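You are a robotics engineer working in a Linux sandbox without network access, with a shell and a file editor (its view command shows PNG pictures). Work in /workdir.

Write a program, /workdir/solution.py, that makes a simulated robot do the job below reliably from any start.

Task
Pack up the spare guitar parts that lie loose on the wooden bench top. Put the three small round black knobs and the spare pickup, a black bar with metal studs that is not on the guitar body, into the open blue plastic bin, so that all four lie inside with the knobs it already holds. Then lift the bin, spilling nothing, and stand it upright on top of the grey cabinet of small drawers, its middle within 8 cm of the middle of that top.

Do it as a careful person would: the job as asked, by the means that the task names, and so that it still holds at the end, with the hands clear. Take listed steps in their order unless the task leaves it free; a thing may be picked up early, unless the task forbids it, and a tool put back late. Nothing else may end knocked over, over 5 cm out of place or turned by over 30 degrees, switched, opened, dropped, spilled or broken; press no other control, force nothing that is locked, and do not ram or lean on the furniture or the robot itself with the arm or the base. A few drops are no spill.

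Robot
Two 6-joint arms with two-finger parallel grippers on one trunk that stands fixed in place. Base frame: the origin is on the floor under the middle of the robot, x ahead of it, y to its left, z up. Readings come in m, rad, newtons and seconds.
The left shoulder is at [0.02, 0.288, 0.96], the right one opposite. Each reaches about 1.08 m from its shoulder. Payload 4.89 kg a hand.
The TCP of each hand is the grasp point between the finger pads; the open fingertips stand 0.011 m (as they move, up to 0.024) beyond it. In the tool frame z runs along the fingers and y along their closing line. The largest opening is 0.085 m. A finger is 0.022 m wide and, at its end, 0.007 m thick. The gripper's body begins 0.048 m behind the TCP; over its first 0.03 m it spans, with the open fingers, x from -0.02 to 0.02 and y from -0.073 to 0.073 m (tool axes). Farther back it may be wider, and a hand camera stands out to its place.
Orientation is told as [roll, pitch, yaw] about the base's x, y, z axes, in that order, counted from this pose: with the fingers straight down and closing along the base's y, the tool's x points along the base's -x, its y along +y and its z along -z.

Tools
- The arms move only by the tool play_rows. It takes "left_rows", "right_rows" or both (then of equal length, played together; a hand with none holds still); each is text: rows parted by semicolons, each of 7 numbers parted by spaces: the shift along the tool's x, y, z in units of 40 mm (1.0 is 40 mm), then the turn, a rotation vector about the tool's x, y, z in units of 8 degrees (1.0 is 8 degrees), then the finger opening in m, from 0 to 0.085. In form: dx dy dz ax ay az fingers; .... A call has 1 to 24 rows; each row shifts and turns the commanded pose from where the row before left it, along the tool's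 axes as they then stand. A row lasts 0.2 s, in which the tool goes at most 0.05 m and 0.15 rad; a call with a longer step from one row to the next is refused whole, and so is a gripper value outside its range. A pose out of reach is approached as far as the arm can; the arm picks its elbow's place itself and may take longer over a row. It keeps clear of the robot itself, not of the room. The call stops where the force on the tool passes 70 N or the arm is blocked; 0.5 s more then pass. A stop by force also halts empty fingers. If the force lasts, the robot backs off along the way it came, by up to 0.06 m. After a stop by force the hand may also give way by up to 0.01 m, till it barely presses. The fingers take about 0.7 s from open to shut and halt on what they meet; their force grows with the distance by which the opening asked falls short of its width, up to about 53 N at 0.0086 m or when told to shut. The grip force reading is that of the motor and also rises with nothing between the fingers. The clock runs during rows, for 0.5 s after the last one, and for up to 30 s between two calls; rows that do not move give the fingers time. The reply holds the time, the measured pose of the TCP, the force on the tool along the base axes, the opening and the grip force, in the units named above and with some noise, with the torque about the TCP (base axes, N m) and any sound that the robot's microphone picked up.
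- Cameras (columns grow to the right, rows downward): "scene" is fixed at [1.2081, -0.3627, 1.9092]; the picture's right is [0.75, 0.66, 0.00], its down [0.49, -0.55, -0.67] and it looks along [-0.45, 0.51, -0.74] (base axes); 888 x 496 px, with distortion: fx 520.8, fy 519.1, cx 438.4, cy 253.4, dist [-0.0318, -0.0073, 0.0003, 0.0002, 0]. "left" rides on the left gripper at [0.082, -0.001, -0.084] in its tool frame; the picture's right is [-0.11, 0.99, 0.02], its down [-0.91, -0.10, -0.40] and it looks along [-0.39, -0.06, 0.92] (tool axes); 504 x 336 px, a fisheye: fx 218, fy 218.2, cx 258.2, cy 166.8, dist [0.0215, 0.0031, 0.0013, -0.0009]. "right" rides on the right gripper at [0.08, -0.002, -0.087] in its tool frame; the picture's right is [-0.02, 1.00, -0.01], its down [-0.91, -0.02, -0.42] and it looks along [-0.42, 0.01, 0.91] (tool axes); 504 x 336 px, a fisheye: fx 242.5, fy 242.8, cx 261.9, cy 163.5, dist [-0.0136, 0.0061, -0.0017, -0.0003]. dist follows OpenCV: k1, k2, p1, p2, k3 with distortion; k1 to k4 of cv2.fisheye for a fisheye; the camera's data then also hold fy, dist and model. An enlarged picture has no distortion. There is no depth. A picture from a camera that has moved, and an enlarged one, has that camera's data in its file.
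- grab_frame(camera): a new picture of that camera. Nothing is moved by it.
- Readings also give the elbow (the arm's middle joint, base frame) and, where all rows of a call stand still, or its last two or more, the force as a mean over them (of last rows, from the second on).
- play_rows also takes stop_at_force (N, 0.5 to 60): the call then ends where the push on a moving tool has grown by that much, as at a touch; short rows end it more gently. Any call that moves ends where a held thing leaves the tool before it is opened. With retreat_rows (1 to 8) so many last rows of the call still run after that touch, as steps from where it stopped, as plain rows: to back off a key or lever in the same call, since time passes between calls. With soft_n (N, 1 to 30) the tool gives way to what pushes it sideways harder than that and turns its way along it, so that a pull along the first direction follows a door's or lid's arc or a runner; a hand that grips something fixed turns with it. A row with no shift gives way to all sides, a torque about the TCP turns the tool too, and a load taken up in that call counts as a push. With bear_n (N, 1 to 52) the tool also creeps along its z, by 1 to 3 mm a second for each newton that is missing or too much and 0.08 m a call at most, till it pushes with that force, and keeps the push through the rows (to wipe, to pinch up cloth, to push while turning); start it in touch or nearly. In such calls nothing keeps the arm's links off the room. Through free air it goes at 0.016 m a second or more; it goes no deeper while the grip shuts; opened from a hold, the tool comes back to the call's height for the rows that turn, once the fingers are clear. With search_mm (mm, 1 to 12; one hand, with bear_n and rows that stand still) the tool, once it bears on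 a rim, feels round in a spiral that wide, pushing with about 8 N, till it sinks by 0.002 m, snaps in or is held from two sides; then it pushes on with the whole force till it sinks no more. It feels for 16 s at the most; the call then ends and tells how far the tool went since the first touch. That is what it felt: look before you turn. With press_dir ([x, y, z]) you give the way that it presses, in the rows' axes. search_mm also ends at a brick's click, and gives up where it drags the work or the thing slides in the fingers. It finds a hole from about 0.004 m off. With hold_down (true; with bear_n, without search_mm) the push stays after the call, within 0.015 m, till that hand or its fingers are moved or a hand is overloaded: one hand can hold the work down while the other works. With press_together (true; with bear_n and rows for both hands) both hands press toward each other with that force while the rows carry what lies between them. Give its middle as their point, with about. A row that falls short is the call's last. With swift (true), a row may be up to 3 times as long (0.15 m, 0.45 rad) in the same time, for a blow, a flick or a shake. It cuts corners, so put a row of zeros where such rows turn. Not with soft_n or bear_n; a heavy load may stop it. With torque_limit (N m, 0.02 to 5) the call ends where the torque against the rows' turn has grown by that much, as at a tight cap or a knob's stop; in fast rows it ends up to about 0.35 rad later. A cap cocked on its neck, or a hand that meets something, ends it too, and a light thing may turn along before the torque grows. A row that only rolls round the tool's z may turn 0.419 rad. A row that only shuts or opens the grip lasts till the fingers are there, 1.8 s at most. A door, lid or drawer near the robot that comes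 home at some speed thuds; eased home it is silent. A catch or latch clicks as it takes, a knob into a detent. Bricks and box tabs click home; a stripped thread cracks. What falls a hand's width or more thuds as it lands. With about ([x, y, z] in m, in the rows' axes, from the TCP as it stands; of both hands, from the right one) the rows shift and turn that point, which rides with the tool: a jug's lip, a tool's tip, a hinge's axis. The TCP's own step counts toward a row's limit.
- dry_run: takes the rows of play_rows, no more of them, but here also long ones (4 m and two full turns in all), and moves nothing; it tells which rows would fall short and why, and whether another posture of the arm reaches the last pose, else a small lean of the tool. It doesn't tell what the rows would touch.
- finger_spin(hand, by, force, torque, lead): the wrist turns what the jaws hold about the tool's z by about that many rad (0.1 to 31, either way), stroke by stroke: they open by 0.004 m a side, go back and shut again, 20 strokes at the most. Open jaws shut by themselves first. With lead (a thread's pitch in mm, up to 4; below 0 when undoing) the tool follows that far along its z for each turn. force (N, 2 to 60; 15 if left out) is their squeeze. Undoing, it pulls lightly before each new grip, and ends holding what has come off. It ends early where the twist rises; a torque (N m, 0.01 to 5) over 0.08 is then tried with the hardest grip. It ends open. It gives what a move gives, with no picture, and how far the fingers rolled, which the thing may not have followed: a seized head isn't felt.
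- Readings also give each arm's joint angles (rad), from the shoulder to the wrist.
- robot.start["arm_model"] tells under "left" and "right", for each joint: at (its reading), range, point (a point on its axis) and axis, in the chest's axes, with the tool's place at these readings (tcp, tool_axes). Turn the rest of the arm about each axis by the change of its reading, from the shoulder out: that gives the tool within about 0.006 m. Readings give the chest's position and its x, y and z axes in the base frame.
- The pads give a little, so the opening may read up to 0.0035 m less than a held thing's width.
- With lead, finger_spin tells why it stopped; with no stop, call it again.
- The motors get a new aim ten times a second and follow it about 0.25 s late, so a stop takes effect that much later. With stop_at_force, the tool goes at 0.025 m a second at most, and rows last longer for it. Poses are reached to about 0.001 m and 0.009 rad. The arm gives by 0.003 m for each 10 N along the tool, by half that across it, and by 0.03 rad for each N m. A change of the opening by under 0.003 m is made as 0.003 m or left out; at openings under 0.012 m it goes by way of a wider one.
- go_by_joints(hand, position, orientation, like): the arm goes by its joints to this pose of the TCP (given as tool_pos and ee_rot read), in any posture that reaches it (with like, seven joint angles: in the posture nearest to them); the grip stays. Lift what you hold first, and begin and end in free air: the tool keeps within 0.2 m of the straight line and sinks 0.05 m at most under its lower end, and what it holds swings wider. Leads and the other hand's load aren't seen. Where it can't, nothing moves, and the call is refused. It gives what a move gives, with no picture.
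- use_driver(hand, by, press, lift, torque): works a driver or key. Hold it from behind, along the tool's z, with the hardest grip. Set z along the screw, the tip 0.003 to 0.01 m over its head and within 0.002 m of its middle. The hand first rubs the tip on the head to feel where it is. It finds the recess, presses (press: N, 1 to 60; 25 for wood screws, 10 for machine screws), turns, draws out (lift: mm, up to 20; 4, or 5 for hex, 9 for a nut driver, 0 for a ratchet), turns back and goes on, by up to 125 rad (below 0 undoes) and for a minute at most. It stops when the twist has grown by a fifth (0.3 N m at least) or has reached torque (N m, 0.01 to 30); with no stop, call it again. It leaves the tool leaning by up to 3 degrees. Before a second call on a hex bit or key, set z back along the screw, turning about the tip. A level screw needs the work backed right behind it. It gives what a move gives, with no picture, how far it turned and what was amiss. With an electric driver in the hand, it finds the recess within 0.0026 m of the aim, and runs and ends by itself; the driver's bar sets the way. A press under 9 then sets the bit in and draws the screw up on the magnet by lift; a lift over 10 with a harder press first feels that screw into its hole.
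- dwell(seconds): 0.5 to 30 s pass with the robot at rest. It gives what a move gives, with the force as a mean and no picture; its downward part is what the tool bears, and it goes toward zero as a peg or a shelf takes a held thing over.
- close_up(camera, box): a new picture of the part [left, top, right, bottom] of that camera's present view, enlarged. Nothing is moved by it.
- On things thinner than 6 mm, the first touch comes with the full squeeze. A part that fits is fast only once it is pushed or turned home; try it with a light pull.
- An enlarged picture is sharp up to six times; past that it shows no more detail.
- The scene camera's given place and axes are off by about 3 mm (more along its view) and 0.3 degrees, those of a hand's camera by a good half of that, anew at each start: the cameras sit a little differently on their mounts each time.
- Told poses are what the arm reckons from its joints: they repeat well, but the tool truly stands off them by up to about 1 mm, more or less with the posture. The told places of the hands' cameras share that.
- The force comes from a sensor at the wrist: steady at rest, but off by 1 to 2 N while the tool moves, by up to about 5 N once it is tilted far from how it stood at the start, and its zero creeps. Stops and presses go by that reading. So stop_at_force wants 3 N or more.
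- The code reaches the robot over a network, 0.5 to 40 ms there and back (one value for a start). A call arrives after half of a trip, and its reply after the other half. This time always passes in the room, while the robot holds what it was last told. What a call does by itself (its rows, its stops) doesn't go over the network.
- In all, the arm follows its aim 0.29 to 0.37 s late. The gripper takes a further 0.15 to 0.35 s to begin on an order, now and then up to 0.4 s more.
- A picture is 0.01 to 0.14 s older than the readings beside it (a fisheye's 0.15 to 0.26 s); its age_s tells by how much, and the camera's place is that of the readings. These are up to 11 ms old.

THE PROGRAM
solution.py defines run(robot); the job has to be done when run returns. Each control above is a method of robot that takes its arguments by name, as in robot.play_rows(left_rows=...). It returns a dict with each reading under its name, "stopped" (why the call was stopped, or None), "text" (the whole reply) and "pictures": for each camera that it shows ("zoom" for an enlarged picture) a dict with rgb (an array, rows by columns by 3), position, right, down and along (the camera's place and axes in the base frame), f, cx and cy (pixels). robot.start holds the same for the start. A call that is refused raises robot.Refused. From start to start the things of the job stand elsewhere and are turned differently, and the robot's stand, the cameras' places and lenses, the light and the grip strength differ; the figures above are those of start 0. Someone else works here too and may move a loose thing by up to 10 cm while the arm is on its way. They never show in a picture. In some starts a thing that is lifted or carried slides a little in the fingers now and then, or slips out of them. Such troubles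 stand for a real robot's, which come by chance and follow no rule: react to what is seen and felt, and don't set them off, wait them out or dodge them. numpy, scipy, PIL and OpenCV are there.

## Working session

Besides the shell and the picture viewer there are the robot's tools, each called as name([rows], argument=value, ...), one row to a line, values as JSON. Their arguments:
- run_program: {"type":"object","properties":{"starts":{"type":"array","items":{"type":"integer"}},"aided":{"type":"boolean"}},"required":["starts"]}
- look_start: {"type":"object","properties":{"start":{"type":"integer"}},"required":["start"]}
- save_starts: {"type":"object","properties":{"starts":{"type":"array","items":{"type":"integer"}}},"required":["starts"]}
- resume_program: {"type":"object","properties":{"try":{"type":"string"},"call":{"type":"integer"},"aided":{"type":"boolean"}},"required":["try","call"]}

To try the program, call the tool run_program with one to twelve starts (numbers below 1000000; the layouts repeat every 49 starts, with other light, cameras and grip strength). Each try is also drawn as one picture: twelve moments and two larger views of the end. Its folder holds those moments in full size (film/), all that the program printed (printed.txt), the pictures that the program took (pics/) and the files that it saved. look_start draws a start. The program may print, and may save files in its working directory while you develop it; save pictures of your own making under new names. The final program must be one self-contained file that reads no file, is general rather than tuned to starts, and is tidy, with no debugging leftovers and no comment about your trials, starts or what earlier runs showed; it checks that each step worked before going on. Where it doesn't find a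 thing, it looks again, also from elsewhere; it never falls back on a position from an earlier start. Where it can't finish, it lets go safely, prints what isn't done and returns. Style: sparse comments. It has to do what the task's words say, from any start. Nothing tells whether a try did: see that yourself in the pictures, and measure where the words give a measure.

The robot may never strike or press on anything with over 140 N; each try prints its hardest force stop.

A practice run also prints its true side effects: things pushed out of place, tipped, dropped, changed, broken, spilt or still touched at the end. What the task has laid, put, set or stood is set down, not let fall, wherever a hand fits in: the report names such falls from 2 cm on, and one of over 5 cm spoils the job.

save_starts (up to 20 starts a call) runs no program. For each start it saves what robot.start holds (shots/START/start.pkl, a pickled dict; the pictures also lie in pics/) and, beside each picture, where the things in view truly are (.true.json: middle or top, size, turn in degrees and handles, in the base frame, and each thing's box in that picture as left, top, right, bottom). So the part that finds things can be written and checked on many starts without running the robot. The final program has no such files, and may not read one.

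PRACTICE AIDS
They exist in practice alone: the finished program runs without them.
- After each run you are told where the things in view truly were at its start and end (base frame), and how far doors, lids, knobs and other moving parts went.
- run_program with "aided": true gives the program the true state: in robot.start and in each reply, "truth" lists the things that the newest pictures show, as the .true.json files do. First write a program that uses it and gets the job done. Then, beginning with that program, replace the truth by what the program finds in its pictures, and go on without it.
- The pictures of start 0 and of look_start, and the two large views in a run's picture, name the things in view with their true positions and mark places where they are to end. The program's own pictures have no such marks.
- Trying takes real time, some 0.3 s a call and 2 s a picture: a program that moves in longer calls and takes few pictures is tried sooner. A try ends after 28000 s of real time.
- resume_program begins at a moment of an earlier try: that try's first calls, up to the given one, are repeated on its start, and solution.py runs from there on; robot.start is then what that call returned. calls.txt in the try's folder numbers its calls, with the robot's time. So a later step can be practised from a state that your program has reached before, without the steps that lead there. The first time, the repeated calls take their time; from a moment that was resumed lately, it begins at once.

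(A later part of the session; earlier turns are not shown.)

```bash
cd /workdir && wc -l src/* && cat src/50_job.py
```

```text
   36 src/00_head.py
  174 src/10_geometry.py
  129 src/20_view.py
   84 src/21_bin.py
  102 src/22_bench.py
   62 src/23_cabinet.py
  112 src/24_parts.py
  224 src/30_arm.py
  208 src/40_plans.py
  539 src/50_job.py
 1670 total
# ---------------------------------------------------------------- the job

class Job:
    def __init__(self, robot):
        self.robot = robot
        self.arms = [Arm(robot, "left"), Arm(robot, "right")]
        self.bin = self.bench = self.cabinet = self.contents = None
        self.bin_in_doubt = self.shelved = False
        self.to_pack = Counter(knob=3, pickup=1)
        self.lost = Counter()  # parts that left the hand and were not seen in the bin
        self.unseen = Counter()  # those of them that left it over the bin
        self.unconfirmed = Counter()  # those of them that did not turn up on the bench either
        self.under_way = None  # the kind of part that was taken up and is not yet counted
        self.taken_from = None  # the pose and opening with which the held thing can be put back
        self.leads, self.dismissed, self.failed_picks, self.failed_carries = [], [], [], []
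        self.surveys = 0
        self.room_before_loss = self.room_before_fall = None  # the bare bench before a part, or the bin, fell
        self.clearance = 0.04  # of the carried bin over the cabinet

    # ---- moving and looking

    @property
    def safe_height(self):
        return self.bin.foot[2] + BIN_RIM * self.bin.scale + 0.035

    @property
    def cabinet_top(self):
        return self.cabinet.to_world(UP * CABINET_HEIGHT)

    @property
    def bin_on_bench(self):
        return self.bin.foot[2] < self.bench.height + CABINET_HEIGHT / 2

    def use(self, arm):
        self.arm = arm
        for other in self.arms:
            if other is not arm and np.linalg.norm(other.pose[:3] - other.rest_pose[:3]) > 0.02:
                other.travel(other.rest_pose, self.safe_height)

    def in_reach(self, points):
        return np.min([level_distance(points, arm.base) for arm in self.arms], axis=0) < 0.92

    def scene(self, trust=1.0):
        return View(self.robot.grab_frame(camera="scene")["pictures"]["scene"], trust=trust)

    def look_at(self, target, distance, radius, direction=-UP):
        height = self.safe_height + 0.025
        options = [(*arm.viewpoint(target, direction, distance, height), arm) for arm in self.arms]
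        cost, pose, arm = min(options, key=lambda option: option[0] + 0.15 * (option[2] is not self.arm))
        if np.isinf(cost):
            raise Setback("no camera can be brought to a place that has to be seen")
        self.use(arm)
        arm.opening = 0.085
        arm.travel(pose, height)
        return arm.zoom(target, radius)

    def overviews(self):
        """Pictures from all three cameras, first as the hands stand and then from other places."""
        yield [self.scene()] + [arm.look() for arm in self.arms]
        for turn, lean in ((0, 20), (35, 25), (-35, 25)):
            for arm in sorted(self.arms, key=lambda arm: arm is not self.arm):
                arm.travel(np.array([0.5, arm.side * 0.28, arm.base[2] + 0.42, turn * DEG, lean * DEG, 0]), 0)
            yield [self.scene()] + [arm.look() for arm in self.arms]

    def withdraw(self):
        """Raise the hand over the bin's rim, and take it out from under the shelf if it is at the cabinet."""
        arm = self.arm
        if arm.from_cabinet(arm.pose) < 0:
            arm.try_go(*arm.way_out(arm.pose, self.safe_height + 0.01), step=0.02)
        else:
            arm.try_go(arm.way_to(arm.pose, self.safe_height)[0], step=0.015)

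    # ---- getting to know the place

    def lay_out(self, corner, margin):
        self.bench = Bench(corner)
        for arm, other in zip(self.arms, self.arms[::-1]):
            arm.keep_shoulder_off(self.bench, margin)
            other.posts = arm.resting_posts()

    def find_bench(self):
        for views in self.overviews():
            bin_ = spot_bin(views)
            corner = bin_ and spot_corner(views, bin_)
            if corner:
                break
        else:
            raise Setback("the blue bin was not found on a bench")
        self.bin = bin_
        self.lay_out(corner, 0.025)
        self.bench.update(self.look_at(corner.to_world([0.25, 0.18, 0]), 0.4, 0.28), bin_)
        bin_.foot[2] = corner.foot[2] = self.feel_bench()
        self.bin = fit_bin(views, bin_, PLACE_AND_SCALE, (0.03, 0.02, 0.01))[0]
        self.lay_out(spot_corner(views, self.bin) or corner, 0.003)
        self.measure_bin(PLACE_AND_SCALE)

    def feel_bench(self):
        arm, spots = self.arm, self.bench.chart.points[::8, ::8].reshape(-1, 3)
        poses = np.hstack([spots + UP * tip_length(0.02), np.zeros_like(spots)])
        merit = np.min([self.bench.room()(spots), 0.4 * distance_to_bin(self.bin, spots) - 0.02,
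                        2 * arm.slack(poses)], axis=0)
        if merit.max() < 0.025:
            raise Setback("no bare spot was seen on the bench")
        pose = poses[merit.argmax()]
        arm.opening = 0.02
        arm.travel(shifted(pose, UP * 0.09), self.safe_height)
        if arm.feel_down(shifted(pose, -UP * 0.08)) < 0.002:
            raise Setback("the bench top was not felt")
        height = arm.pose[2] - tip_length(arm.width)
        self.withdraw()
        return height

    def find_cabinet(self):
        views = []
        ahead = self.bench.corner.yaw
        for arm in self.arms:
            self.use(arm)
            for swing, turn in ((-25, 35), (20, 10), (0, 60), (0, -20)):
                place = arm.base + 0.45 * heading(ahead + (40 + arm.side * swing) * DEG)
                direction = unit(heading(ahead + (45 + arm.side * turn) * DEG) - 0.7 * UP)
                target = at_height(place, self.bench.height + 0.5) + 0.5 * direction
                cost, pose = arm.viewpoint(target, direction, 0.5, self.bench.height + 0.39)
                if np.isinf(cost):
                    continue
                arm.opening = 0.085
                arm.travel(pose, self.safe_height)
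                views.append(arm.look())
                cabinet = len(views) > 1 and spot_cabinet(views[-2:], self.bench, self.bin.scale)
                if cabinet:
                    close = arm.zoom(cabinet.to_world(UP * CABINET_HEIGHT / 2), 0.33)
                    cabinet, share = fit_cabinet(views[-2:] + [close, self.scene()], cabinet, PLACE_AND_SCALE)
                    if share > 0.6:
                        self.cabinet = self.arms[0].cabinet = self.arms[1].cabinet = cabinet
                        return
        raise Setback("the drawer cabinet was not found")

    def spot_bin_again(self):
        found = next(filter(None, map(spot_bin, self.overviews())), None)
        if not found:
            raise Setback("the bin was not found standing anywhere")
        levels = [self.bench.height] + ([self.cabinet_top[2]] if self.cabinet else [])
        level = min(levels, key=lambda z: abs(z - found.foot[2]))
        self.bin = Body.upright(at_height(found.foot, level), found.yaw, self.bin.scale)

    def measure_bin(self, free=PLACE):
        """Look into the bin from above; returns the area of its floor that is newly covered."""
        for _ in range(4):
            view = self.look_at(self.bin.to_world([-0.01, 0, BIN_RIM]), 0.28, 0.19)
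            expected, seen = self.bin, track_bin([view], self.bin, free)
            if not seen:
                self.spot_bin_again()
                continue
            self.bin = seen
            if displacement(seen, expected) < 0.03:
                break
        else:
            raise Setback("the bin was not seen standing on the bench")
        self.bin_in_doubt = False
        self.bench.update(view, self.bin)
        before, self.contents = self.contents, bin_contents(view, self.bin)
        return 0.0 if before is None else newly_covered(before, self.contents)

    # ---- finding the parts

    def parts_in(self, view, middle, radius):
        plan = Plan(at_height(middle, self.bench.height), radius, 0.002)
        allowed = (self.bench.from_edge(plan.points) > -0.01) & (distance_to_bin(self.bin, plan.points) > 0)
        allowed &= sample(bin_silhouette(view, self.bin), view.project(plan.points)) < 0.5
        return spot_parts(view, plan, allowed, self.bin.scale)

    def scan(self, middle, distance, radius, direction=-UP):
        view = self.look_at(middle, distance, radius, direction)
        self.bench.update(view, self.bin)
        room, missing = self.bench.room(unseen_is_free=True), self.to_pack & self.lost
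        parts = [with_credit_for_place(part, room, self.room_before_loss if missing[part.kind] else None)
                 for part in self.parts_in(view, middle, radius * 1.1) if self.in_reach(part.body.foot)]
        self.leads += parts
        return parts

    def survey(self):
        steps = np.arange((0.15, 0.06, 0.24)[self.surveys % 3], 1.2, 0.28)
        spots = self.bench.corner.to_world(combinations(steps, steps, [0]))
        before_cabinet = self.cabinet.to_local(spots)[:, 1] < -CABINET_Y - 0.25
        self.surveys += 1
        self.leads, self.dismissed = [], []
        for spot in sorted(spots[self.in_reach(spots) & before_cabinet], key=lambda spot: -self.arm.side * spot[1]):
            self.scan(spot, 0.44, 0.27)
        if self.surveys > 1:
            self.scan_round_bin()

    def scan_round_bin(self):
        sides = self.bin.to_world(heading(np.arange(4) * np.pi / 2) * [BIN_X + 0.05, BIN_Y + 0.05, 0])
        for spot in sides[self.in_reach(sides)]:
            self.scan(spot, 0.38, 0.2, 0.15 * unit(self.bin.foot - spot) - UP)

    def check_for_spill(self):
        """Take on again any part that has come to lie beside the bin since it fell."""
        self.leads, self.dismissed = [], []
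        self.scan_round_bin()
        spilled = {lead.kind for lead in self.leads
                   if lead.score > SURE and self.room_before_fall(lead.body.foot) > 0.006}
        self.to_pack.update(spilled)
        if not spilled:
            self.room_before_fall = None

    def forget(self, place):
        self.leads = [lead for lead in self.leads if level_distance(lead.body.foot, place) > 0.02]

    def follow_leads(self, kind, known):
        """Look closely at the likeliest places until one more part of this kind is certain."""
        for _ in range(6):
            passed = self.dismissed + [part.body.foot for part in known]
            leads = [lead for lead in self.leads if lead.kind == kind and lead.score > WORTH_A_LOOK
                     and all(level_distance(lead.body.foot, place) > 0.015 for place in passed)]
            if not leads:
                break
            place = max(leads, key=by_score).body.foot
            self.forget(place)
            for direction in (-UP, 0.25 * unit(self.bin.foot - place) - UP):
                near = [part for part in self.scan(place, 0.32, 0.13, direction)
                        if part.kind == kind and level_distance(part.body.foot, place) < 0.04
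                        and all(level_distance(part.body.foot, other.body.foot) > 0.015 for other in known)]
                if near and max(near, key=by_score).score > SURE:
                    return max(near, key=by_score)
            self.dismissed += [place] + [part.body.foot for part in near]
            self.forget(place)
        return None

    def loose_parts(self):
        """The parts that are still to be packed, each as just seen from near."""
        found = []
        for attempt in range(4):
            if attempt or not self.leads:
                self.survey()
            for kind, count in self.to_pack.items():
                for _ in range(count):
                    part = self.follow_leads(kind, found)
                    if not part:
                        break
                    found.append(part)
                    yield part
            if found:
                return

    # ---- packing the parts

    def transfer_for(self, part, bin_):
        room, floor_room = self.bench.room(), BIN_FLOOR.room(~self.contents)
        transfers = [plan_transfer(arm, part, bin_, room, floor_room, self.failed_picks) for arm in self.arms]
        return min(transfers, key=lambda transfer: transfer.cost + 0.2 * (transfer.arm is not self.arm))

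    def pack_next_part(self):
        """Pack a part that is easy to bring over; where none is, try to stand the bin better first."""
        transfers = []
        for part in self.loose_parts():
            transfers.append(self.transfer_for(part, self.bin))
            if transfers[-1].cost < EASY_TRANSFER:
                break
        if not transfers:
            if self.to_pack - self.unseen:
                raise Impasse("no more loose parts were found")
            self.unconfirmed, self.to_pack = +self.to_pack, Counter()
            return
        cost, arm, part, pose = min(transfers, key=by_cost)
        tries = sum(level_distance(failed, part.body.foot) < 0.025 for failed in self.failed_picks)
        if tries > 1 and tries % 2 == 0 and self.drag_clear(part):
            return
        if cost >= EASY_TRANSFER and self.shift_bin(
                part.body.foot, lambda bin_: self.transfer_for(part, bin_).cost < min(cost - 1.5, 7)):
            return
        if pose is None:
            raise Setback(f"a {part.kind} lies where no hand can take it to the bin")
        self.use(arm)
        self.pick(part, pose)
        self.put_in_bin(part.kind, world_to_tool(pose, part_hull(part)))

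    def drag_clear(self, part):
        """Slide a part away from what keeps the fingers from it; tells whether a hand could get at it."""
        self.bench.clear(part_hull(part))
        drags = [plan_drag(arm, part, self.bin, self.bench.room()) for arm in self.arms]
        cost, arm, start, end = min(drags, key=by_cost)
        if np.isinf(cost):
            return False
        self.failed_picks.append(start)
        self.use(arm)
        arm.opening = 0
        arm.travel(arm.over(start, self.safe_height), self.safe_height)
        if arm.feel_down(shifted(start, -0.008 * UP), force=3) < 0.002:
            raise Setback(f"the {part.kind} was not felt where it was seen")
        arm.try_go(at_height(end, arm.pose[2]), step=0.004, bear_n=4)
        self.withdraw()
        return True

    def holds(self, kind):
        return 0.6 < self.arm.width / (PINCHES[kind].width * self.bin.scale) < 1.25

    def pick(self, part, pose):
        arm, place = self.arm, part.body.foot
        arm.opening = 0.085
        arm.travel(arm.over(pose, self.safe_height), self.safe_height)
        near = [other for other in self.parts_in(arm.zoom(place, 0.09), place, 0.06)
                if other.kind == part.kind and level_distance(other.body.foot, place) < 0.012
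                and abs(np.sin(other.body.yaw - part.body.yaw)) < 0.15]
        if not near:
            self.failed_picks.append(pose)
            raise Setback(f"the {part.kind} is not where it was seen")
        pose = shifted(pose, 0.7 * (max(near, key=by_score).body.foot - place))
        above = arm.over(pose, self.safe_height)
        opening = arm.opening = PINCHES[part.kind].width * part.body.scale + PICK_PLAY
        arm.go(above)
        if arm.feel_down(pose) > 0.004:
            self.failed_picks.append(pose)
            raise Setback(f"the fingers met something on the way down to the {part.kind}")
        self.taken_from = pose, opening
        arm.grip(0)
        if not self.holds(part.kind):
            self.failed_picks.append(pose)
            raise Setback(f"the {part.kind} was not gripped")
        self.under_way = part.kind
        self.forget(place)
        self.bench.clear(part_hull(part))
        arm.go(above, step=0.03)

    def put_in_bin(self, kind, held):
        arm, failed = self.arm, []
        floor_room = BIN_FLOOR.room(~self.contents)
        for _ in range(6):
            pose = plan_release(arm, kind, held, self.bin, floor_room, failed).pose
            if pose is None:
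                break
            arm.travel(arm.over(pose, self.safe_height - 0.01), self.safe_height - 0.01)
            moved = moved_bin([arm.look([held]), self.scene(FAR_TRUST)], self.bin)
            if moved:
                self.bin = moved
                continue
            short = arm.feel_down(pose, force=3)
            if not self.holds(kind):
                raise Setback(f"the {kind} slipped out of the fingers")
            if short < 0.006 + 0.003 * len(failed):
                self.release(PINCHES[kind].width * self.bin.scale + RELEASE_PLAY)
                return
            failed.append(pose)
            self.withdraw()
        raise Setback(f"the {kind} could not be lowered into the bin")

    def count_part(self):
        """Count the part that was taken up if it left the hand at the bin and the bin has gained it."""
        at_bin = distance_to_bin(self.bin, at_height(self.arm.pose[:3], self.bench.height)) < 0.04
        room_before = self.bench.room()
        gained = self.measure_bin()
        kind, self.under_way = self.under_way, None
        x, y, _ = PINCHES[kind].half_size
        if not at_bin or gained < 1.5 * x * y:
            self.lost[kind] += 1
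            self.unseen[kind] += at_bin
            self.leads, self.room_before_loss = [], room_before
            raise Setback(f"the {kind} has not arrived in the bin")
        self.to_pack[kind] -= 1

    # ---- moving the bin

    def grip_bin(self, arm, start):
        """Pinch the bin's wall; returns the force reading without its weight."""
        self.use(arm)
        arm.opening = WALL_OPENING
        if self.bin_on_bench:
            arm.travel(arm.over(start, self.safe_height), self.safe_height)
        else:
            outside, *way_in = arm.way_out(start, self.safe_height + 0.01)[::-1]
            arm.travel(outside, self.safe_height)
            arm.go(*way_in, step=0.0125, stop_at_force=12)
        if arm.feel_down(start) > 0.005:
            raise Setback("the fingers met something on the way down to the bin's rim")
        unloaded = arm.upward_force()
        self.taken_from = start, WALL_OPENING
        if not 0.0005 < arm.grip(0) < 0.009:
            raise Setback("the bin's wall was not gripped")
        if moved_bin([arm.look(), self.scene(FAR_TRUST)], self.bin):
            raise Setback("the bin is not where it was seen")
        return unloaded

    def carry_bin(self, carry, height):
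        """Take the bin by its rim, carry it with its foot at this height and set it down by touch."""
        _, arm, start, end = carry
        self.failed_carries.append(start)
        unloaded = self.grip_bin(arm, start)
        raised = shifted(start, UP * (height - self.bin.foot[2]))
        arm.go(shifted(start, UP * 0.025), step=0.012)
        if unloaded - arm.upward_force() < 1:
            raise Setback("the bin did not come up with the hand")
        way = arm.route([raised, at_height(end, raised[2])], 0.025)
        arm.go(raised, way[-12:][0], step=0.025)
        if not arm.try_go(way[-1], step=0.0125, stop_at_force=12):
            self.clearance = min(self.clearance + 0.015 * bool(arm.reading["stopped"]), 0.07)
            raise Setback("the bin did not arrive over its place")
        if arm.feel_down(shifted(end, -UP * 0.025), force=6) < 0.002:
            raise Setback("nothing was felt under the bin")
        arm.settle()
        self.bin = moved_with(self.bin, start, end)
        self.failed_carries.clear()
        self.release(WALL_OPENING)

    def shift_bin(self, goal, is_better):
        """Move the bin to a clear place on the bench that passes the test; tells whether there was one."""
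        bin_, steps = self.bin, np.arange(-0.4, 0.41, 0.02)
        now = np.array([*bin_.foot, bin_.yaw])
        stands = now + combinations(steps, steps, [0], np.arange(-180, 180, 15) * DEG)
        room = self.bench.room()(bin_footprints(stands, bin_.scale)).min(1)
        base = min((arm.base for arm in self.arms), key=lambda base: level_distance(base, goal))
        effort = (abs(level_distance(stands, base) - 0.64) + 0.3 * level_distance(stands, now)
                  + 0.03 * abs(stands[:, 3] - now[3]) + 0.15 * shortfall(room, 0.03))
        stands, effort = stands[room > 0.008], effort[room > 0.008]
        parts = [part_hull(lead) for lead in self.leads if lead.score > SURE and self.to_pack[lead.kind]]
        if parts:
            from_parts = spatial.KDTree(np.vstack(parts)).query(bin_footprints(stands, bin_.scale))[0].min(1)
            effort += 0.5 * shortfall(from_parts, 0.08)
        stands = stands[np.argsort(effort)]
        for _ in range(24):
            if not len(stands):
                break
            stand = stands[0]
            way = bin_footprints(np.linspace(now, stand, 12)[2:], bin_.scale)
            blocked = (self.bench.room(unseen_is_free=True)(way) < 0.005) & (self.bench.from_edge(way) > 0.015)
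            height = bin_.foot[2] + (0.07 if blocked.any() else 0.03)
            carry = min((plan_carry(arm, bin_, stand[None], np.zeros(1), height, self.failed_carries)
                         for arm in self.arms), key=by_cost)
            if carry.start is not None and is_better(Body.upright(stand[:3], stand[3], bin_.scale)):
                self.carry_bin(carry, height)
                self.measure_bin()
                return True
            stands = stands[level_distance(stands, stand) + 0.08 * abs(wrap(stands[:, 3] - stand[3])) > 0.06]
        return False

    def shelve_bin(self):
        def best_carry(bin_):
            return min((plan_shelving(arm, bin_, height, self.failed_carries) for arm in self.arms), key=by_cost)

        height = self.cabinet_top[2] + self.clearance
        carry = best_carry(self.bin)
        if carry.cost >= EASY_CARRY and self.bin_on_bench and self.shift_bin(
                self.cabinet_top, lambda bin_: best_carry(bin_).cost < carry.cost - 1):
            return
        if carry.start is None:
            raise Setback("no grip takes the bin to the middle of the cabinet")
        self.carry_bin(carry, height)

    def check_shelved(self):
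        """Look at the bin on the cabinet, and move it again if it stands too far from the middle."""
        top = self.cabinet_top
        across = unit((top - self.arm.base) * [1, 1, 0])
        for aside in (0, 0.5, -0.5):
            direction = across + aside * np.cross(UP, across) - 0.5 * UP
            views = [self.look_at(top + UP * BIN_RIM / 2, 0.5, 0.26, direction), self.scene(FAR_TRUST)]
            seen = track_bin(views, self.bin) or track_bin(views[:1], self.bin)
            if seen:
                break
        else:
            self.spot_bin_again()
            raise Setback("the bin was not seen standing upright on the cabinet")
        self.bin = seen
        self.shelved = level_distance(seen.foot, top) < 0.068
        if not self.shelved:
            self.shelve_bin()

    # ---- the whole

    def release(self, opening):
        self.arm.grip(opening)
        self.taken_from = None
        self.withdraw()

    def let_go(self):
        """Put back whatever is held and take the hand away."""
        arm = self.arm
        if self.taken_from:
            pose, opening = self.taken_from
            had_bin = opening == WALL_OPENING
            if not arm.shut_on_nothing and np.linalg.norm(arm.pose[:3] - pose[:3]) > 0.01:
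                self.withdraw()
                arm.try_go(*arm.way_to(arm.over(pose, self.safe_height), self.safe_height), step=0.025)
                arm.feel_down(at_height(arm.pose, pose[2]))
                if had_bin and not arm.shut_on_nothing:
                    arm.settle()
            if had_bin and arm.shut_on_nothing:
                self.room_before_fall = self.room_before_fall or self.bench.room()
            self.release(opening)
        elif self.bin:
            self.withdraw()

    def next_step(self):
        if self.contents is None:
            self.find_bench()
        elif self.cabinet is None:
            self.find_cabinet()
        elif self.under_way:
            self.count_part()
        elif not self.bin_on_bench:
            self.check_shelved()
        elif self.bin_in_doubt:
            self.measure_bin()
        elif any(self.to_pack.values()):
            self.pack_next_part()
        elif self.room_before_fall:
            self.check_for_spill()
        else:
            self.shelve_bin()

    def work(self):
        setbacks = Counter()
        for _ in range(MOST_STEPS):
            try:
                self.next_step()
            except (Setback, self.robot.Refused) as setback:
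                print(f"Setback: {setback}.")
                self.let_go()
                self.bin_in_doubt = True
                setbacks[str(setback)] += 1
                if isinstance(setback, Impasse) or setbacks[str(setback)] > MOST_REPEATS:
                    return
            if self.shelved:
                return

    def report(self):
        undone = [f"{count} {kind}(s) not in the bin" for kind, count in self.to_pack.items() if count]
        if not self.shelved:
            undone.append("the bin does not stand in the middle of the cabinet's top")
        for kind, count in self.unconfirmed.items():
            print(f"Not confirmed: {count} {kind}(s) let go over the bin, but seen neither in it nor on the bench.")
        print(f"Not done: {'; '.join(undone)}." if undone else "The bin is packed and stands on the cabinet.")


def run(robot):
    job = Job(robot)
    try:
        job.work()
    finally:
        job.let_go()
        job.report()
```

```bash
cd /workdir && grep -v "bin B\|measure_bin\|let_go" runs/029_start56/log.txt | sed -n '95,200p' | cut -c1-170; cat src/00_head.py src/24_parts.py
```

```text
  510 p104 /pack_next_part/shift_bin/transfer_for  -> (6.0795 right p[0.576 0.029 51]2.65 [0.5762 0.0289 0.9164][51.  0.  0.]) cpu 2.3
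  510 p104 /pack_next_part/shift_bin/transfer_for  -> (6.0795 right p[0.576 0.029 51]2.65 [0.5762 0.0289 0.9164][51.  0.  0.]) cpu 2.3
  510 p104 /pack_next_part/shift_bin/transfer_for  -> (6.0795 right p[0.576 0.029 51]2.65 [0.5762 0.0289 0.9164][51.  0.  0.]) cpu 2.4
  510 p104 /pack_next_part/shift_bin/transfer_for  -> (6.0795 right p[0.576 0.029 51]2.65 [0.5762 0.0289 0.9164][51.  0.  0.]) cpu 2.3
  510 p104 /pack_next_part/shift_bin/transfer_for  -> (6.0795 right p[0.576 0.029 51]2.65 [0.5762 0.0289 0.9164][51.  0.  0.]) cpu 2.3
  510 p104 /pack_next_part/shift_bin/transfer_for  -> (6.1317 right p[0.576 0.029 51]2.65 [0.5762 0.0289 0.9164][51.  0.  0.]) cpu 2.6
  510 p104 /pack_next_part/shift_bin/transfer_for  -> (6.0795 right p[0.576 0.029 51]2.65 [0.5762 0.0289 0.9164][51.  0.  0.]) cpu 2.3
  510 p104 /pack_next_part/shift_bin/transfer_for  -> (6.0795 right p[0.576 0.029 51]2.65 [0.5762 0.0289 0.9164][51.  0.  0.]) cpu 2.3
  510 p104 /pack_next_part/shift_bin/transfer_for  -> (6.0833 right p[0.576 0.029 51]2.65 [0.5762 0.0289 0.9164][51.  0.  0.]) cpu 2.5
  510 p104 /pack_next_part/shift_bin/transfer_for  -> (6.0795 right p[0.576 0.029 51]2.65 [0.5762 0.0289 0.9164][51.  0.  0.]) cpu 2.4
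  510 p104 /pack_next_part/shift_bin/transfer_for  -> (6.0795 right p[0.576 0.029 51]2.65 [0.5762 0.0289 0.9164][51.  0.  0.]) cpu 2.5
  510 p104 /pack_next_part/shift_bin/transfer_for  -> (6.1317 right p[0.576 0.029 51]2.65 [0.5762 0.0289 0.9164][51.  0.  0.]) cpu 2.7
  510 p104 /pack_next_part/shift_bin/transfer_for  -> (6.0795 right p[0.576 0.029 51]2.65 [0.5762 0.0289 0.9164][51.  0.  0.]) cpu 2.3
  510 p104 /pack_next_part/shift_bin/transfer_for  -> (6.0795 right p[0.576 0.029 51]2.65 [0.5762 0.0289 0.9164][51.  0.  0.]) cpu 2.3
  510 p104 /pack_next_part/shift_bin/transfer_for  -> (6.0795 right p[0.576 0.029 51]2.65 [0.5762 0.0289 0.9164][51.  0.  0.]) cpu 2.3
  510 p104 /pack_next_part/shift_bin/transfer_for  -> (6.0795 right p[0.576 0.029 51]2.65 [0.5762 0.0289 0.9164][51.  0.  0.]) cpu 2.4
  510 p104 /pack_next_part/shift_bin/transfer_for  -> (6.0795 right p[0.576 0.029 51]2.65 [0.5762 0.0289 0.9164][51.  0.  0.]) cpu 2.2
  510 p104 /pack_next_part/shift_bin/transfer_for  -> (6.0795 right p[0.576 0.029 51]2.65 [0.5762 0.0289 0.9164][51.  0.  0.]) cpu 2.9
  510 p104 /pack_next_part/shift_bin/transfer_for  -> (6.0795 right p[0.576 0.029 51]2.65 [0.5762 0.0289 0.9164][51.  0.  0.]) cpu 2.3
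  510 p104 /pack_next_part/shift_bin/transfer_for  -> (6.0795 right p[0.576 0.029 51]2.65 [0.5762 0.0289 0.9164][51.  0.  0.]) cpu 2.7
  510 p104 /pack_next_part/shift_bin/transfer_for  -> (6.0795 right p[0.576 0.029 51]2.65 [0.5762 0.0289 0.9164][51.  0.  0.]) cpu 2.5
  510 p104 /pack_next_part/shift_bin/transfer_for  -> (6.1317 right p[0.576 0.029 51]2.65 [0.5762 0.0289 0.9164][51.  0.  0.]) cpu 2.3
  510 p104 /pack_next_part/shift_bin/transfer_for  -> (6.0795 right p[0.576 0.029 51]2.65 [0.5762 0.0289 0.9164][51.  0.  0.]) cpu 2.1
  510 p104 /pack_next_part/shift_bin (. [0.576 0.029 0.887] .) -> False cpu 70.9
   [552] play_rows stopped in row 7 (right hand): the force on the tool changed by as much as was asked; the commanded  {}
  552 p106 /pack_next_part/pick/feel_down (right [0.5776 0.0302 0.9164][51.  0.  0.]) -> 0.01129 
  552 p106 /pack_next_part/pick !! the fingers met something on the way down to the pickup
  552 p106 /pack_next_part !! the fingers met something on the way down to the pickup
  562 p110 /pack_next_part/scan (. [0.576 0.029 0.887] 0.32 0.13 [-0. -0. -1.]) -> (p[0.576 0.029 51]2.64) 
  562 p110 /pack_next_part/transfer_for  -> (7.2484 left p[0.576 0.029 51]2.64 [0.574  0.0257 0.9176][-129.  -12.    0.]) cpu 2.5
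   [587] play_rows stopped in row 7 (left hand): the force on the tool changed by as much as was asked; the commanded p {}
  587 p110 /pack_next_part/drag_clear/feel_down (left [0.5807 0.0262 0.9211][-30.   0.   0.]) -> 0.0082407 
  592 p110 /pack_next_part/drag_clear (. p[0.576 0.029 51]2.64) -> True 
  592 p110 /pack_next_part (.) -> None cpu 3.8
  594 p112 /pack_next_part/scan (. [0.576 0.029 0.887] 0.32 0.13 [-0. -0. -1.]) -> (p[0.583 0.024 50]2.31) 
  594 p112 /pack_next_part/transfer_for  -> (8.0618 left p[0.583 0.024 50]2.31 [0.5806 0.0212 0.9176][-130.  -12.    0.]) cpu 2.6
  594 p112 /pack_next_part/shift_bin/transfer_for  -> (8.0011 right p[0.583 0.024 50]2.31 [0.5856 0.0272 0.9176][ 50. -12.   0.]) cpu 2.8
  594 p112 /pack_next_part/shift_bin/transfer_for  -> (8.0809 left p[0.583 0.024 50]2.31 [0.5806 0.0212 0.9176][-130.  -12.    0.]) cpu 2.6
  594 p112 /pack_next_part/shift_bin/transfer_for  -> (8.0011 right p[0.583 0.024 50]2.31 [0.5856 0.0272 0.9176][ 50. -12.   0.]) cpu 2.6
  594 p112 /pack_next_part/shift_bin/transfer_for  -> (8.0011 right p[0.583 0.024 50]2.31 [0.5856 0.0272 0.9176][ 50. -12.   0.]) cpu 2.7
  594 p112 /pack_next_part/shift_bin/transfer_for  -> (8.0011 right p[0.583 0.024 50]2.31 [0.5856 0.0272 0.9176][ 50. -12.   0.]) cpu 2.7
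  594 p112 /pack_next_part/shift_bin/transfer_for  -> (8.2692 right p[0.583 0.024 50]2.31 [0.5856 0.0272 0.9176][ 50. -12.   0.]) cpu 2.8
  594 p112 /pack_next_part/shift_bin/transfer_for  -> (8.0011 right p[0.583 0.024 50]2.31 [0.5856 0.0272 0.9176][ 50. -12.   0.]) cpu 2.6
  594 p112 /pack_next_part/shift_bin/transfer_for  -> (8.0011 right p[0.583 0.024 50]2.31 [0.5856 0.0272 0.9176][ 50. -12.   0.]) cpu 2.6
  594 p112 /pack_next_part/shift_bin/transfer_for  -> (8.3852 right p[0.583 0.024 50]2.31 [0.5856 0.0272 0.9176][ 50. -12.   0.]) cpu 2.5
  594 p112 /pack_next_part/shift_bin/transfer_for  -> (8.0011 right p[0.583 0.024 50]2.31 [0.5856 0.0272 0.9176][ 50. -12.   0.]) cpu 2.7
  594 p112 /pack_next_part/shift_bin/transfer_for  -> (8.0011 right p[0.583 0.024 50]2.31 [0.5856 0.0272 0.9176][ 50. -12.   0.]) cpu 2.7
  594 p112 /pack_next_part/shift_bin/transfer_for  -> (8.0011 right p[0.583 0.024 50]2.31 [0.5856 0.0272 0.9176][ 50. -12.   0.]) cpu 2.7
  594 p112 /pack_next_part/shift_bin/transfer_for  -> (8.0011 right p[0.583 0.024 50]2.31 [0.5856 0.0272 0.9176][ 50. -12.   0.]) cpu 2.7
  594 p112 /pack_next_part/shift_bin/transfer_for  -> (8.2692 right p[0.583 0.024 50]2.31 [0.5856 0.0272 0.9176][ 50. -12.   0.]) cpu 2.8
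  594 p112 /pack_next_part/shift_bin/transfer_for  -> (8.0011 right p[0.583 0.024 50]2.31 [0.5856 0.0272 0.9176][ 50. -12.   0.]) cpu 2.9
  594 p112 /pack_next_part/shift_bin/transfer_for  -> (8.004 left p[0.583 0.024 50]2.31 [0.5806 0.0212 0.9176][-130.  -12.    0.]) cpu 2.3
  594 p112 /pack_next_part/shift_bin/transfer_for  -> (8.0011 right p[0.583 0.024 50]2.31 [0.5856 0.0272 0.9176][ 50. -12.   0.]) cpu 2.6
  594 p112 /pack_next_part/shift_bin/transfer_for  -> (8.0011 right p[0.583 0.024 50]2.31 [0.5856 0.0272 0.9176][ 50. -12.   0.]) cpu 3.3
  594 p112 /pack_next_part/shift_bin/transfer_for  -> (8.0011 right p[0.583 0.024 50]2.31 [0.5856 0.0272 0.9176][ 50. -12.   0.]) cpu 2.5
  594 p112 /pack_next_part/shift_bin/transfer_for  -> (8.1779 left p[0.583 0.024 50]2.31 [0.5806 0.0212 0.9176][-130.  -12.    0.]) cpu 2.5
  594 p112 /pack_next_part/shift_bin/transfer_for  -> (8.0011 right p[0.583 0.024 50]2.31 [0.5856 0.0272 0.9176][ 50. -12.   0.]) cpu 3.3
  594 p112 /pack_next_part/shift_bin/transfer_for  -> (8.004 left p[0.583 0.024 50]2.31 [0.5806 0.0212 0.9176][-130.  -12.    0.]) cpu 2.4
  594 p112 /pack_next_part/shift_bin/transfer_for  -> (8.0011 right p[0.583 0.024 50]2.31 [0.5856 0.0272 0.9176][ 50. -12.   0.]) cpu 2.7
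  594 p112 /pack_next_part/shift_bin/transfer_for  -> (8.0011 right p[0.583 0.024 50]2.31 [0.5856 0.0272 0.9176][ 50. -12.   0.]) cpu 3.4
  594 p112 /pack_next_part/shift_bin (. [0.583 0.024 0.887] .) -> False cpu 78.5
  638 p114 /pack_next_part/pick/feel_down (left [0.5802 0.0204 0.9176][-130.  -12.    0.]) -> -0.00011376 
  640 p114 /pack_next_part/pick/grip (left 0) -> 0.0252 
  640 p114 /pack_next_part/pick !! the pickup was not gripped
  640 p114 /pack_next_part !! the pickup was not gripped
  663 p118 /pack_next_part/scan (. [0.583 0.024 0.887] 0.32 0.13 [-0. -0. -1.]) -> (p[0.594 0.020 51]2.64) 
  663 p118 /pack_next_part/transfer_for  -> (7.9505 right p[0.594 0.020 51]2.64 [0.5969 0.0234 0.9176][ 51. -12.   0.]) cpu 2.5
   [688] play_rows stopped in row 7 (left hand): the force on the tool changed by as much as was asked; the commanded p {}
  688 p118 /pack_next_part/drag_clear/feel_down (left [0.5909 0.0239 0.9211][135.   0.   0.]) -> 0.0081407 
  693 p118 /pack_next_part/drag_clear (. p[0.594 0.020 51]2.64) -> True 
  693 p118 /pack_next_part (.) -> None cpu 4.0
  695 p120 /pack_next_part/scan (. [0.594 0.02  0.887] 0.32 0.13 [-0. -0. -1.]) -> (p[0.588 0.026 52]2.12) 
  695 p120 /pack_next_part/transfer_for  -> (8.3506 right p[0.588 0.026 52]2.12 [0.5933 0.0325 0.9176][ 52. -12.   0.]) cpu 2.7
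   [713] play_rows stopped in row 7 (left hand): the force on the tool changed by as much as was asked; the commanded p {}
  713 p120 /pack_next_part/drag_clear/feel_down (left [0.5919 0.0228 0.9211][-45.   0.   0.]) -> 0.0080407 
  718 p120 /pack_next_part/drag_clear (. p[0.588 0.026 52]2.12) -> True 
  718 p120 /pack_next_part (.) -> None cpu 4.0
  720 p122 /pack_next_part/scan (. [0.588 0.026 0.887] 0.32 0.13 [-0. -0. -1.]) -> (p[0.586 0.027 52]2.17) 
  720 p122 /pack_next_part/transfer_for  -> (8.3569 right p[0.586 0.027 52]2.17 [0.5886 0.0296 0.9176][ 52. -12.   0.]) cpu 2.3
  720 p122 /pack_next_part/shift_bin/transfer_for  -> (8.3569 right p[0.586 0.027 52]2.17 [0.5886 0.0296 0.9176][ 52. -12.   0.]) cpu 2.4
  720 p122 /pack_next_part/shift_bin/transfer_for  -> (8.3569 right p[0.586 0.027 52]2.17 [0.5886 0.0296 0.9176][ 52. -12.   0.]) cpu 2.4
  720 p122 /pack_next_part/shift_bin/transfer_for  -> (8.3569 right p[0.586 0.027 52]2.17 [0.5886 0.0296 0.9176][ 52. -12.   0.]) cpu 2.4
  720 p122 /pack_next_part/shift_bin/transfer_for  -> (8.3569 right p[0.586 0.027 52]2.17 [0.5886 0.0296 0.9176][ 52. -12.   0.]) cpu 2.3
  720 p122 /pack_next_part/shift_bin/transfer_for  -> (8.3569 right p[0.586 0.027 52]2.17 [0.5886 0.0296 0.9176][ 52. -12.   0.]) cpu 2.4
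  720 p122 /pack_next_part/shift_bin/transfer_for  -> (8.625 right p[0.586 0.027 52]2.17 [0.5886 0.0296 0.9176][ 52. -12.   0.]) cpu 2.7
  720 p122 /pack_next_part/shift_bin/transfer_for  -> (8.6318 right p[0.586 0.027 52]2.17 [0.5886 0.0296 0.9176][ 52. -12.   0.]) cpu 2.3
  720 p122 /pack_next_part/shift_bin/transfer_for  -> (8.3569 right p[0.586 0.027 52]2.17 [0.5886 0.0296 0.9176][ 52. -12.   0.]) cpu 2.4
  720 p122 /pack_next_part/shift_bin/transfer_for  -> (8.3569 right p[0.586 0.027 52]2.17 [0.5886 0.0296 0.9176][ 52. -12.   0.]) cpu 2.6
  720 p122 /pack_next_part/shift_bin/transfer_for  -> (8.3569 right p[0.586 0.027 52]2.17 [0.5886 0.0296 0.9176][ 52. -12.   0.]) cpu 2.4
  720 p122 /pack_next_part/shift_bin/transfer_for  -> (8.3569 right p[0.586 0.027 52]2.17 [0.5886 0.0296 0.9176][ 52. -12.   0.]) cpu 2.5
  720 p122 /pack_next_part/shift_bin/transfer_for  -> (8.3569 right p[0.586 0.027 52]2.17 [0.5886 0.0296 0.9176][ 52. -12.   0.]) cpu 2.6
  720 p122 /pack_next_part/shift_bin/transfer_for  -> (8.3569 right p[0.586 0.027 52]2.17 [0.5886 0.0296 0.9176][ 52. -12.   0.]) cpu 2.4
  720 p122 /pack_next_part/shift_bin/transfer_for  -> (8.625 right p[0.586 0.027 52]2.17 [0.5886 0.0296 0.9176][ 52. -12.   0.]) cpu 2.7
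  720 p122 /pack_next_part/shift_bin/transfer_for  -> (8.3569 right p[0.586 0.027 52]2.17 [0.5886 0.0296 0.9176][ 52. -12.   0.]) cpu 2.6
  720 p122 /pack_next_part/shift_bin/transfer_for  -> (8.3569 right p[0.586 0.027 52]2.17 [0.5886 0.0296 0.9176][ 52. -12.   0.]) cpu 2.4
  720 p122 /pack_next_part/shift_bin/transfer_for  -> (8.5114 left p[0.586 0.027 52]2.17 [0.5862 0.0265 0.9164][52.  0.  0.]) cpu 2.3
  720 p122 /pack_next_part/shift_bin/transfer_for  -> (8.3569 right p[0.586 0.027 52]2.17 [0.5886 0.0296 0.9176][ 52. -12.   0.]) cpu 2.9
  720 p122 /pack_next_part/shift_bin/transfer_for  -> (8.3569 right p[0.586 0.027 52]2.17 [0.5886 0.0296 0.9176][ 52. -12.   0.]) cpu 2.4
  720 p122 /pack_next_part/shift_bin/transfer_for  -> (8.3569 right p[0.586 0.027 52]2.17 [0.5886 0.0296 0.9176][ 52. -12.   0.]) cpu 2.5
  720 p122 /pack_next_part/shift_bin/transfer_for  -> (8.3569 right p[0.586 0.027 52]2.17 [0.5886 0.0296 0.9176][ 52. -12.   0.]) cpu 2.7
  720 p122 /pack_next_part/shift_bin/transfer_for  -> (8.6318 right p[0.586 0.027 52]2.17 [0.5886 0.0296 0.9176][ 52. -12.   0.]) cpu 2.4
  720 p122 /pack_next_part/shift_bin/transfer_for  -> (8.5114 left p[0.586 0.027 52]2.17 [0.5862 0.0265 0.9164][52.  0.  0.]) cpu 2.3
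  720 p122 /pack_next_part/shift_bin/transfer_for  -> (8.3569 right p[0.586 0.027 52]2.17 [0.5886 0.0296 0.9176][ 52. -12.   0.]) cpu 3.2
  720 p122 /pack_next_part/shift_bin (. [0.586 0.027 0.887] .) -> False cpu 73.9
   [775] play_rows stopped in row 7 (right hand): the force on the tool changed by as much as was asked; the commanded  {}
  775 p124 /pack_next_part/pick/feel_down (right [0.5916 0.0297 0.9176][ 52. -12.   0.]) -> 0.012145 
"""Pack the loose knobs and the spare pickup into the blue bin and stand the bin on the drawer cabinet.

A pose is [x, y, z, yaw, lean, roll]; a positive lean points the fingers towards the yaw direction.
Shapes are given at a nominal size; their scale and all places are measured in each run.
"""
from collections import Counter, namedtuple
from dataclasses import dataclass

import cv2
import numpy as np
from scipy import ndimage, optimize, spatial
from scipy.spatial.transform import Rotation

UP = np.array([0.0, 0.0, 1.0])
FINGERS_DOWN = np.diag([-1.0, 1.0, -1.0])
DEG = np.pi / 180

BIN_X, BIN_Y, BIN_RIM, BIN_LIP = 0.124, 0.0785, 0.132, 0.073  # half length, half width, heights; +x is the low front
BIN_WALL, BIN_RETURN = 0.003, 0.012
CABINET_X, CABINET_Y, CABINET_HEIGHT = 0.21, 0.083, 0.312  # half length, half depth, height; -y is the drawer side
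KNOB_RADIUS, KNOB_HEIGHT = 0.0125, 0.017
PICKUP_X, PICKUP_Y, PICKUP_HEIGHT = 0.0495, 0.01, 0.019

PLACE, PLACE_AND_SCALE = (0, 1, 3), (0, 1, 3, 6)  # what a fit may change, of [x, y, z, yaw, lean, roll, scale]
FAR_TRUST = 0.4  # the weight of the scene camera beside a hand camera that is close by
MOST_STEPS, MOST_REPEATS = 60, 6


class Setback(Exception):
    """A step did not work as planned."""


class Impasse(Setback):
    """A step did not work, and trying it again would not help."""


# ---------------------------------------------------------------- seeing the loose parts

Part = namedtuple("Part", "kind body score")
WORTH_A_LOOK, SURE = 0.5, 1.3  # scores of how much a dark thing is like one of the parts


def by_score(part):
    return part.score


def part_outline(kind):
    """Points round the part at half its height, with their outward normals."""
    if kind == "knob":
        normals = heading(np.arange(16) * np.pi / 8)
        return normals * KNOB_RADIUS + UP * KNOB_HEIGHT / 2, normals
    sides = combinations(np.linspace(-0.85, 0.85, 6), [-1, 1], [1])
    ends = combinations([-1, 1], [-0.3, 0, 0.3], [1])
    points = np.vstack([sides, ends]) * [PICKUP_X, PICKUP_Y, PICKUP_HEIGHT / 2]
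    return points, np.vstack([sides * [0, 1, 0], ends * [1, 0, 0]])


def outline_contrast(view, kind, feet, yaws, scale, gap, enough):
    """For each foot and yaw, how much of the part's outline is black or grey within and wood without."""
    warmth = np.log((view.rgb[..., :2].max(-1) - 0.8 * view.rgb[..., 2]).clip(0) + 8)
    warmth = blur(warmth, max(0.3, gap / 3 / view.pixel_size(feet.mean(0))))
    points, normals = part_outline(kind)
    scores = []
    for turn in rotation(np.outer(yaws, [1, 0, 0])):
        within, without = (view.project(feet[:, None] + (points * scale + side * gap * normals) @ turn.T)
                           for side in (-0.8, 1.2))
        step = (sample(warmth, without) - sample(warmth, within)) * view.sees(within) * view.sees(without)
        scores.append(np.clip(step / enough, -1, 1).mean(1))
    return np.transpose(scores)


def marking(view, kind, body):
    """How clearly the part shows its white pointer line or its row of studs."""
    light = np.log(view.rgb.mean(-1) + 15)
    if kind == "knob":
        line = grid([0.003, 0.0055, 0.008], [0, -0.003, 0.003], [KNOB_HEIGHT])[:, :, 0]
        turns = rotation(np.outer(np.arange(0, 360, 8) * DEG, [1, 0, 0]))
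        shifts = combinations([-0.0015, 0, 0.0015], [-0.0015, 0, 0.0015], [0])
        points = np.einsum("tij,abj->tabi", turns, line) + shifts[:, None, None, None]
        values = sample(light, view.project(body.to_world(points)))
        return (values[..., 0] - values[..., 1:].max(-1)).min(-1).max()
    rows = grid(np.linspace(-0.036, 0.036, 72), np.linspace(-0.004, 0.004, 7), [PICKUP_HEIGHT])
    values = sample(light, view.project(body.to_world(rows))).reshape(6, 12, -1)
    return np.ptp(values, axis=1).min(0).max()


def settle_part(view, kind, body):
    for reach in (0.004, 0.0015):
        steps = np.linspace(-reach, reach, 7)
        feet = body.foot + combinations(steps, steps, [0])
        yaws = body.yaw + (steps * 20 if kind == "pickup" else np.zeros(1))
        scores = outline_contrast(view, kind, feet, yaws, body.scale, 0.002, 3)
        place, turn = np.unravel_index(scores.argmax(), scores.shape)
        body = Body.upright(feet[place], yaws[turn], body.scale)
    return body


def spot_parts(view, plan, allowed, scale):
    """Dark things of a part's outline that lie on wood, at the allowed cells of the plan."""
    rgb, seen = plan.picture(view)
    if (seen & allowed).sum() < 500:
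        return []
    light, tint = compare_with_wood(rgb, seen & allowed)
    ground = ((light > 0.4) & (tint < 0.06)) | (rgb[..., 2] > 1.15 * rgb[..., :2].max(-1))
    dark = blur(light, 0.004 / plan.cell) < 0.68
    feet = plan.points[seen & allowed & dark & (blur(np.float32(ground & seen), 0.02 / plan.cell) > 0.27)]
    parts, taken = [], np.zeros(len(feet), bool)
    for kind, yaws in (("pickup", np.arange(0, 180, 6) * DEG), ("knob", np.zeros(1))) if len(feet) else ():
        scores = outline_contrast(view, kind, feet, yaws, scale, 0.0045, 0.6)
        scores[taken] = 0
        while scores.max() > 0.6:
            place, turn = np.unravel_index(scores.argmax(), scores.shape)
            body = settle_part(view, kind, Body.upright(feet[place], yaws[turn], scale))
            fit = outline_contrast(view, kind, body.foot[None], [body.yaw], scale, 0.002, 0.6).item()
            parts.append(Part(kind, body, 2 * fit - 1 + min(marking(view, kind, body), 0.8)))
            scores[level_distance(feet, feet[place]) < (0.016 if kind == "knob" else 0.04)] = 0
            if kind == "pickup" and fit > 0.7:
                taken |= (abs(body.to_local(feet)) < [PICKUP_X, PICKUP_Y + 0.003, 1]).all(1)
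    return parts


def with_credit_for_place(part, room, earlier_room=None):
    """Glare, or lying on another face, hides a part's markings; lying alone, or where nothing was, makes up for it."""
    points, normals = part_outline(part.kind)
    alone = np.mean([room(part.body.to_world(points + gap * normals)) > 0 for gap in (0.012, 0.016, 0.02)])
    new = earlier_room is not None and earlier_room(part.body.foot) > 0.006
    return part._replace(score=part.score + np.interp(alone, [0.4, 0.75, 0.88, 0.95], [-0.4, 0, 0, 0.55]) + 1.1 * new)


BIN_FLOOR = Plan([0, 0, 0.012], 0.13, 0.001)


def bin_contents(view, bin_):
    """The cells of BIN_FLOOR on which something lies."""
    pixels = view.project(bin_.to_world(BIN_FLOOR.points))
    inside = (abs(BIN_FLOOR.points[..., :2]) < [BIN_X - 0.006, BIN_Y - 0.006]).all(-1) & view.sees(pixels)
    blueness, blue = sample(view.blueness, pixels), sample(view.rgb[..., 2], pixels)
    around = cv2.medianBlur(blue.astype(np.uint8), 61)
    odd = inside & ((blueness < 0.65 * np.median(blueness[inside])) | (blue < 0.6 * around))
    return large_patches(ndimage.binary_fill_holes(ndimage.binary_closing(odd, disc(2))), 40)


def newly_covered(before, after):
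    """The area gained in patches as broad as a part; shadows along the walls and small shifts are narrower."""
    gained = after & ~ndimage.binary_dilation(before, disc(2))
    return ndimage.binary_opening(gained, disc(7)).sum() * BIN_FLOOR.cell ** 2
```

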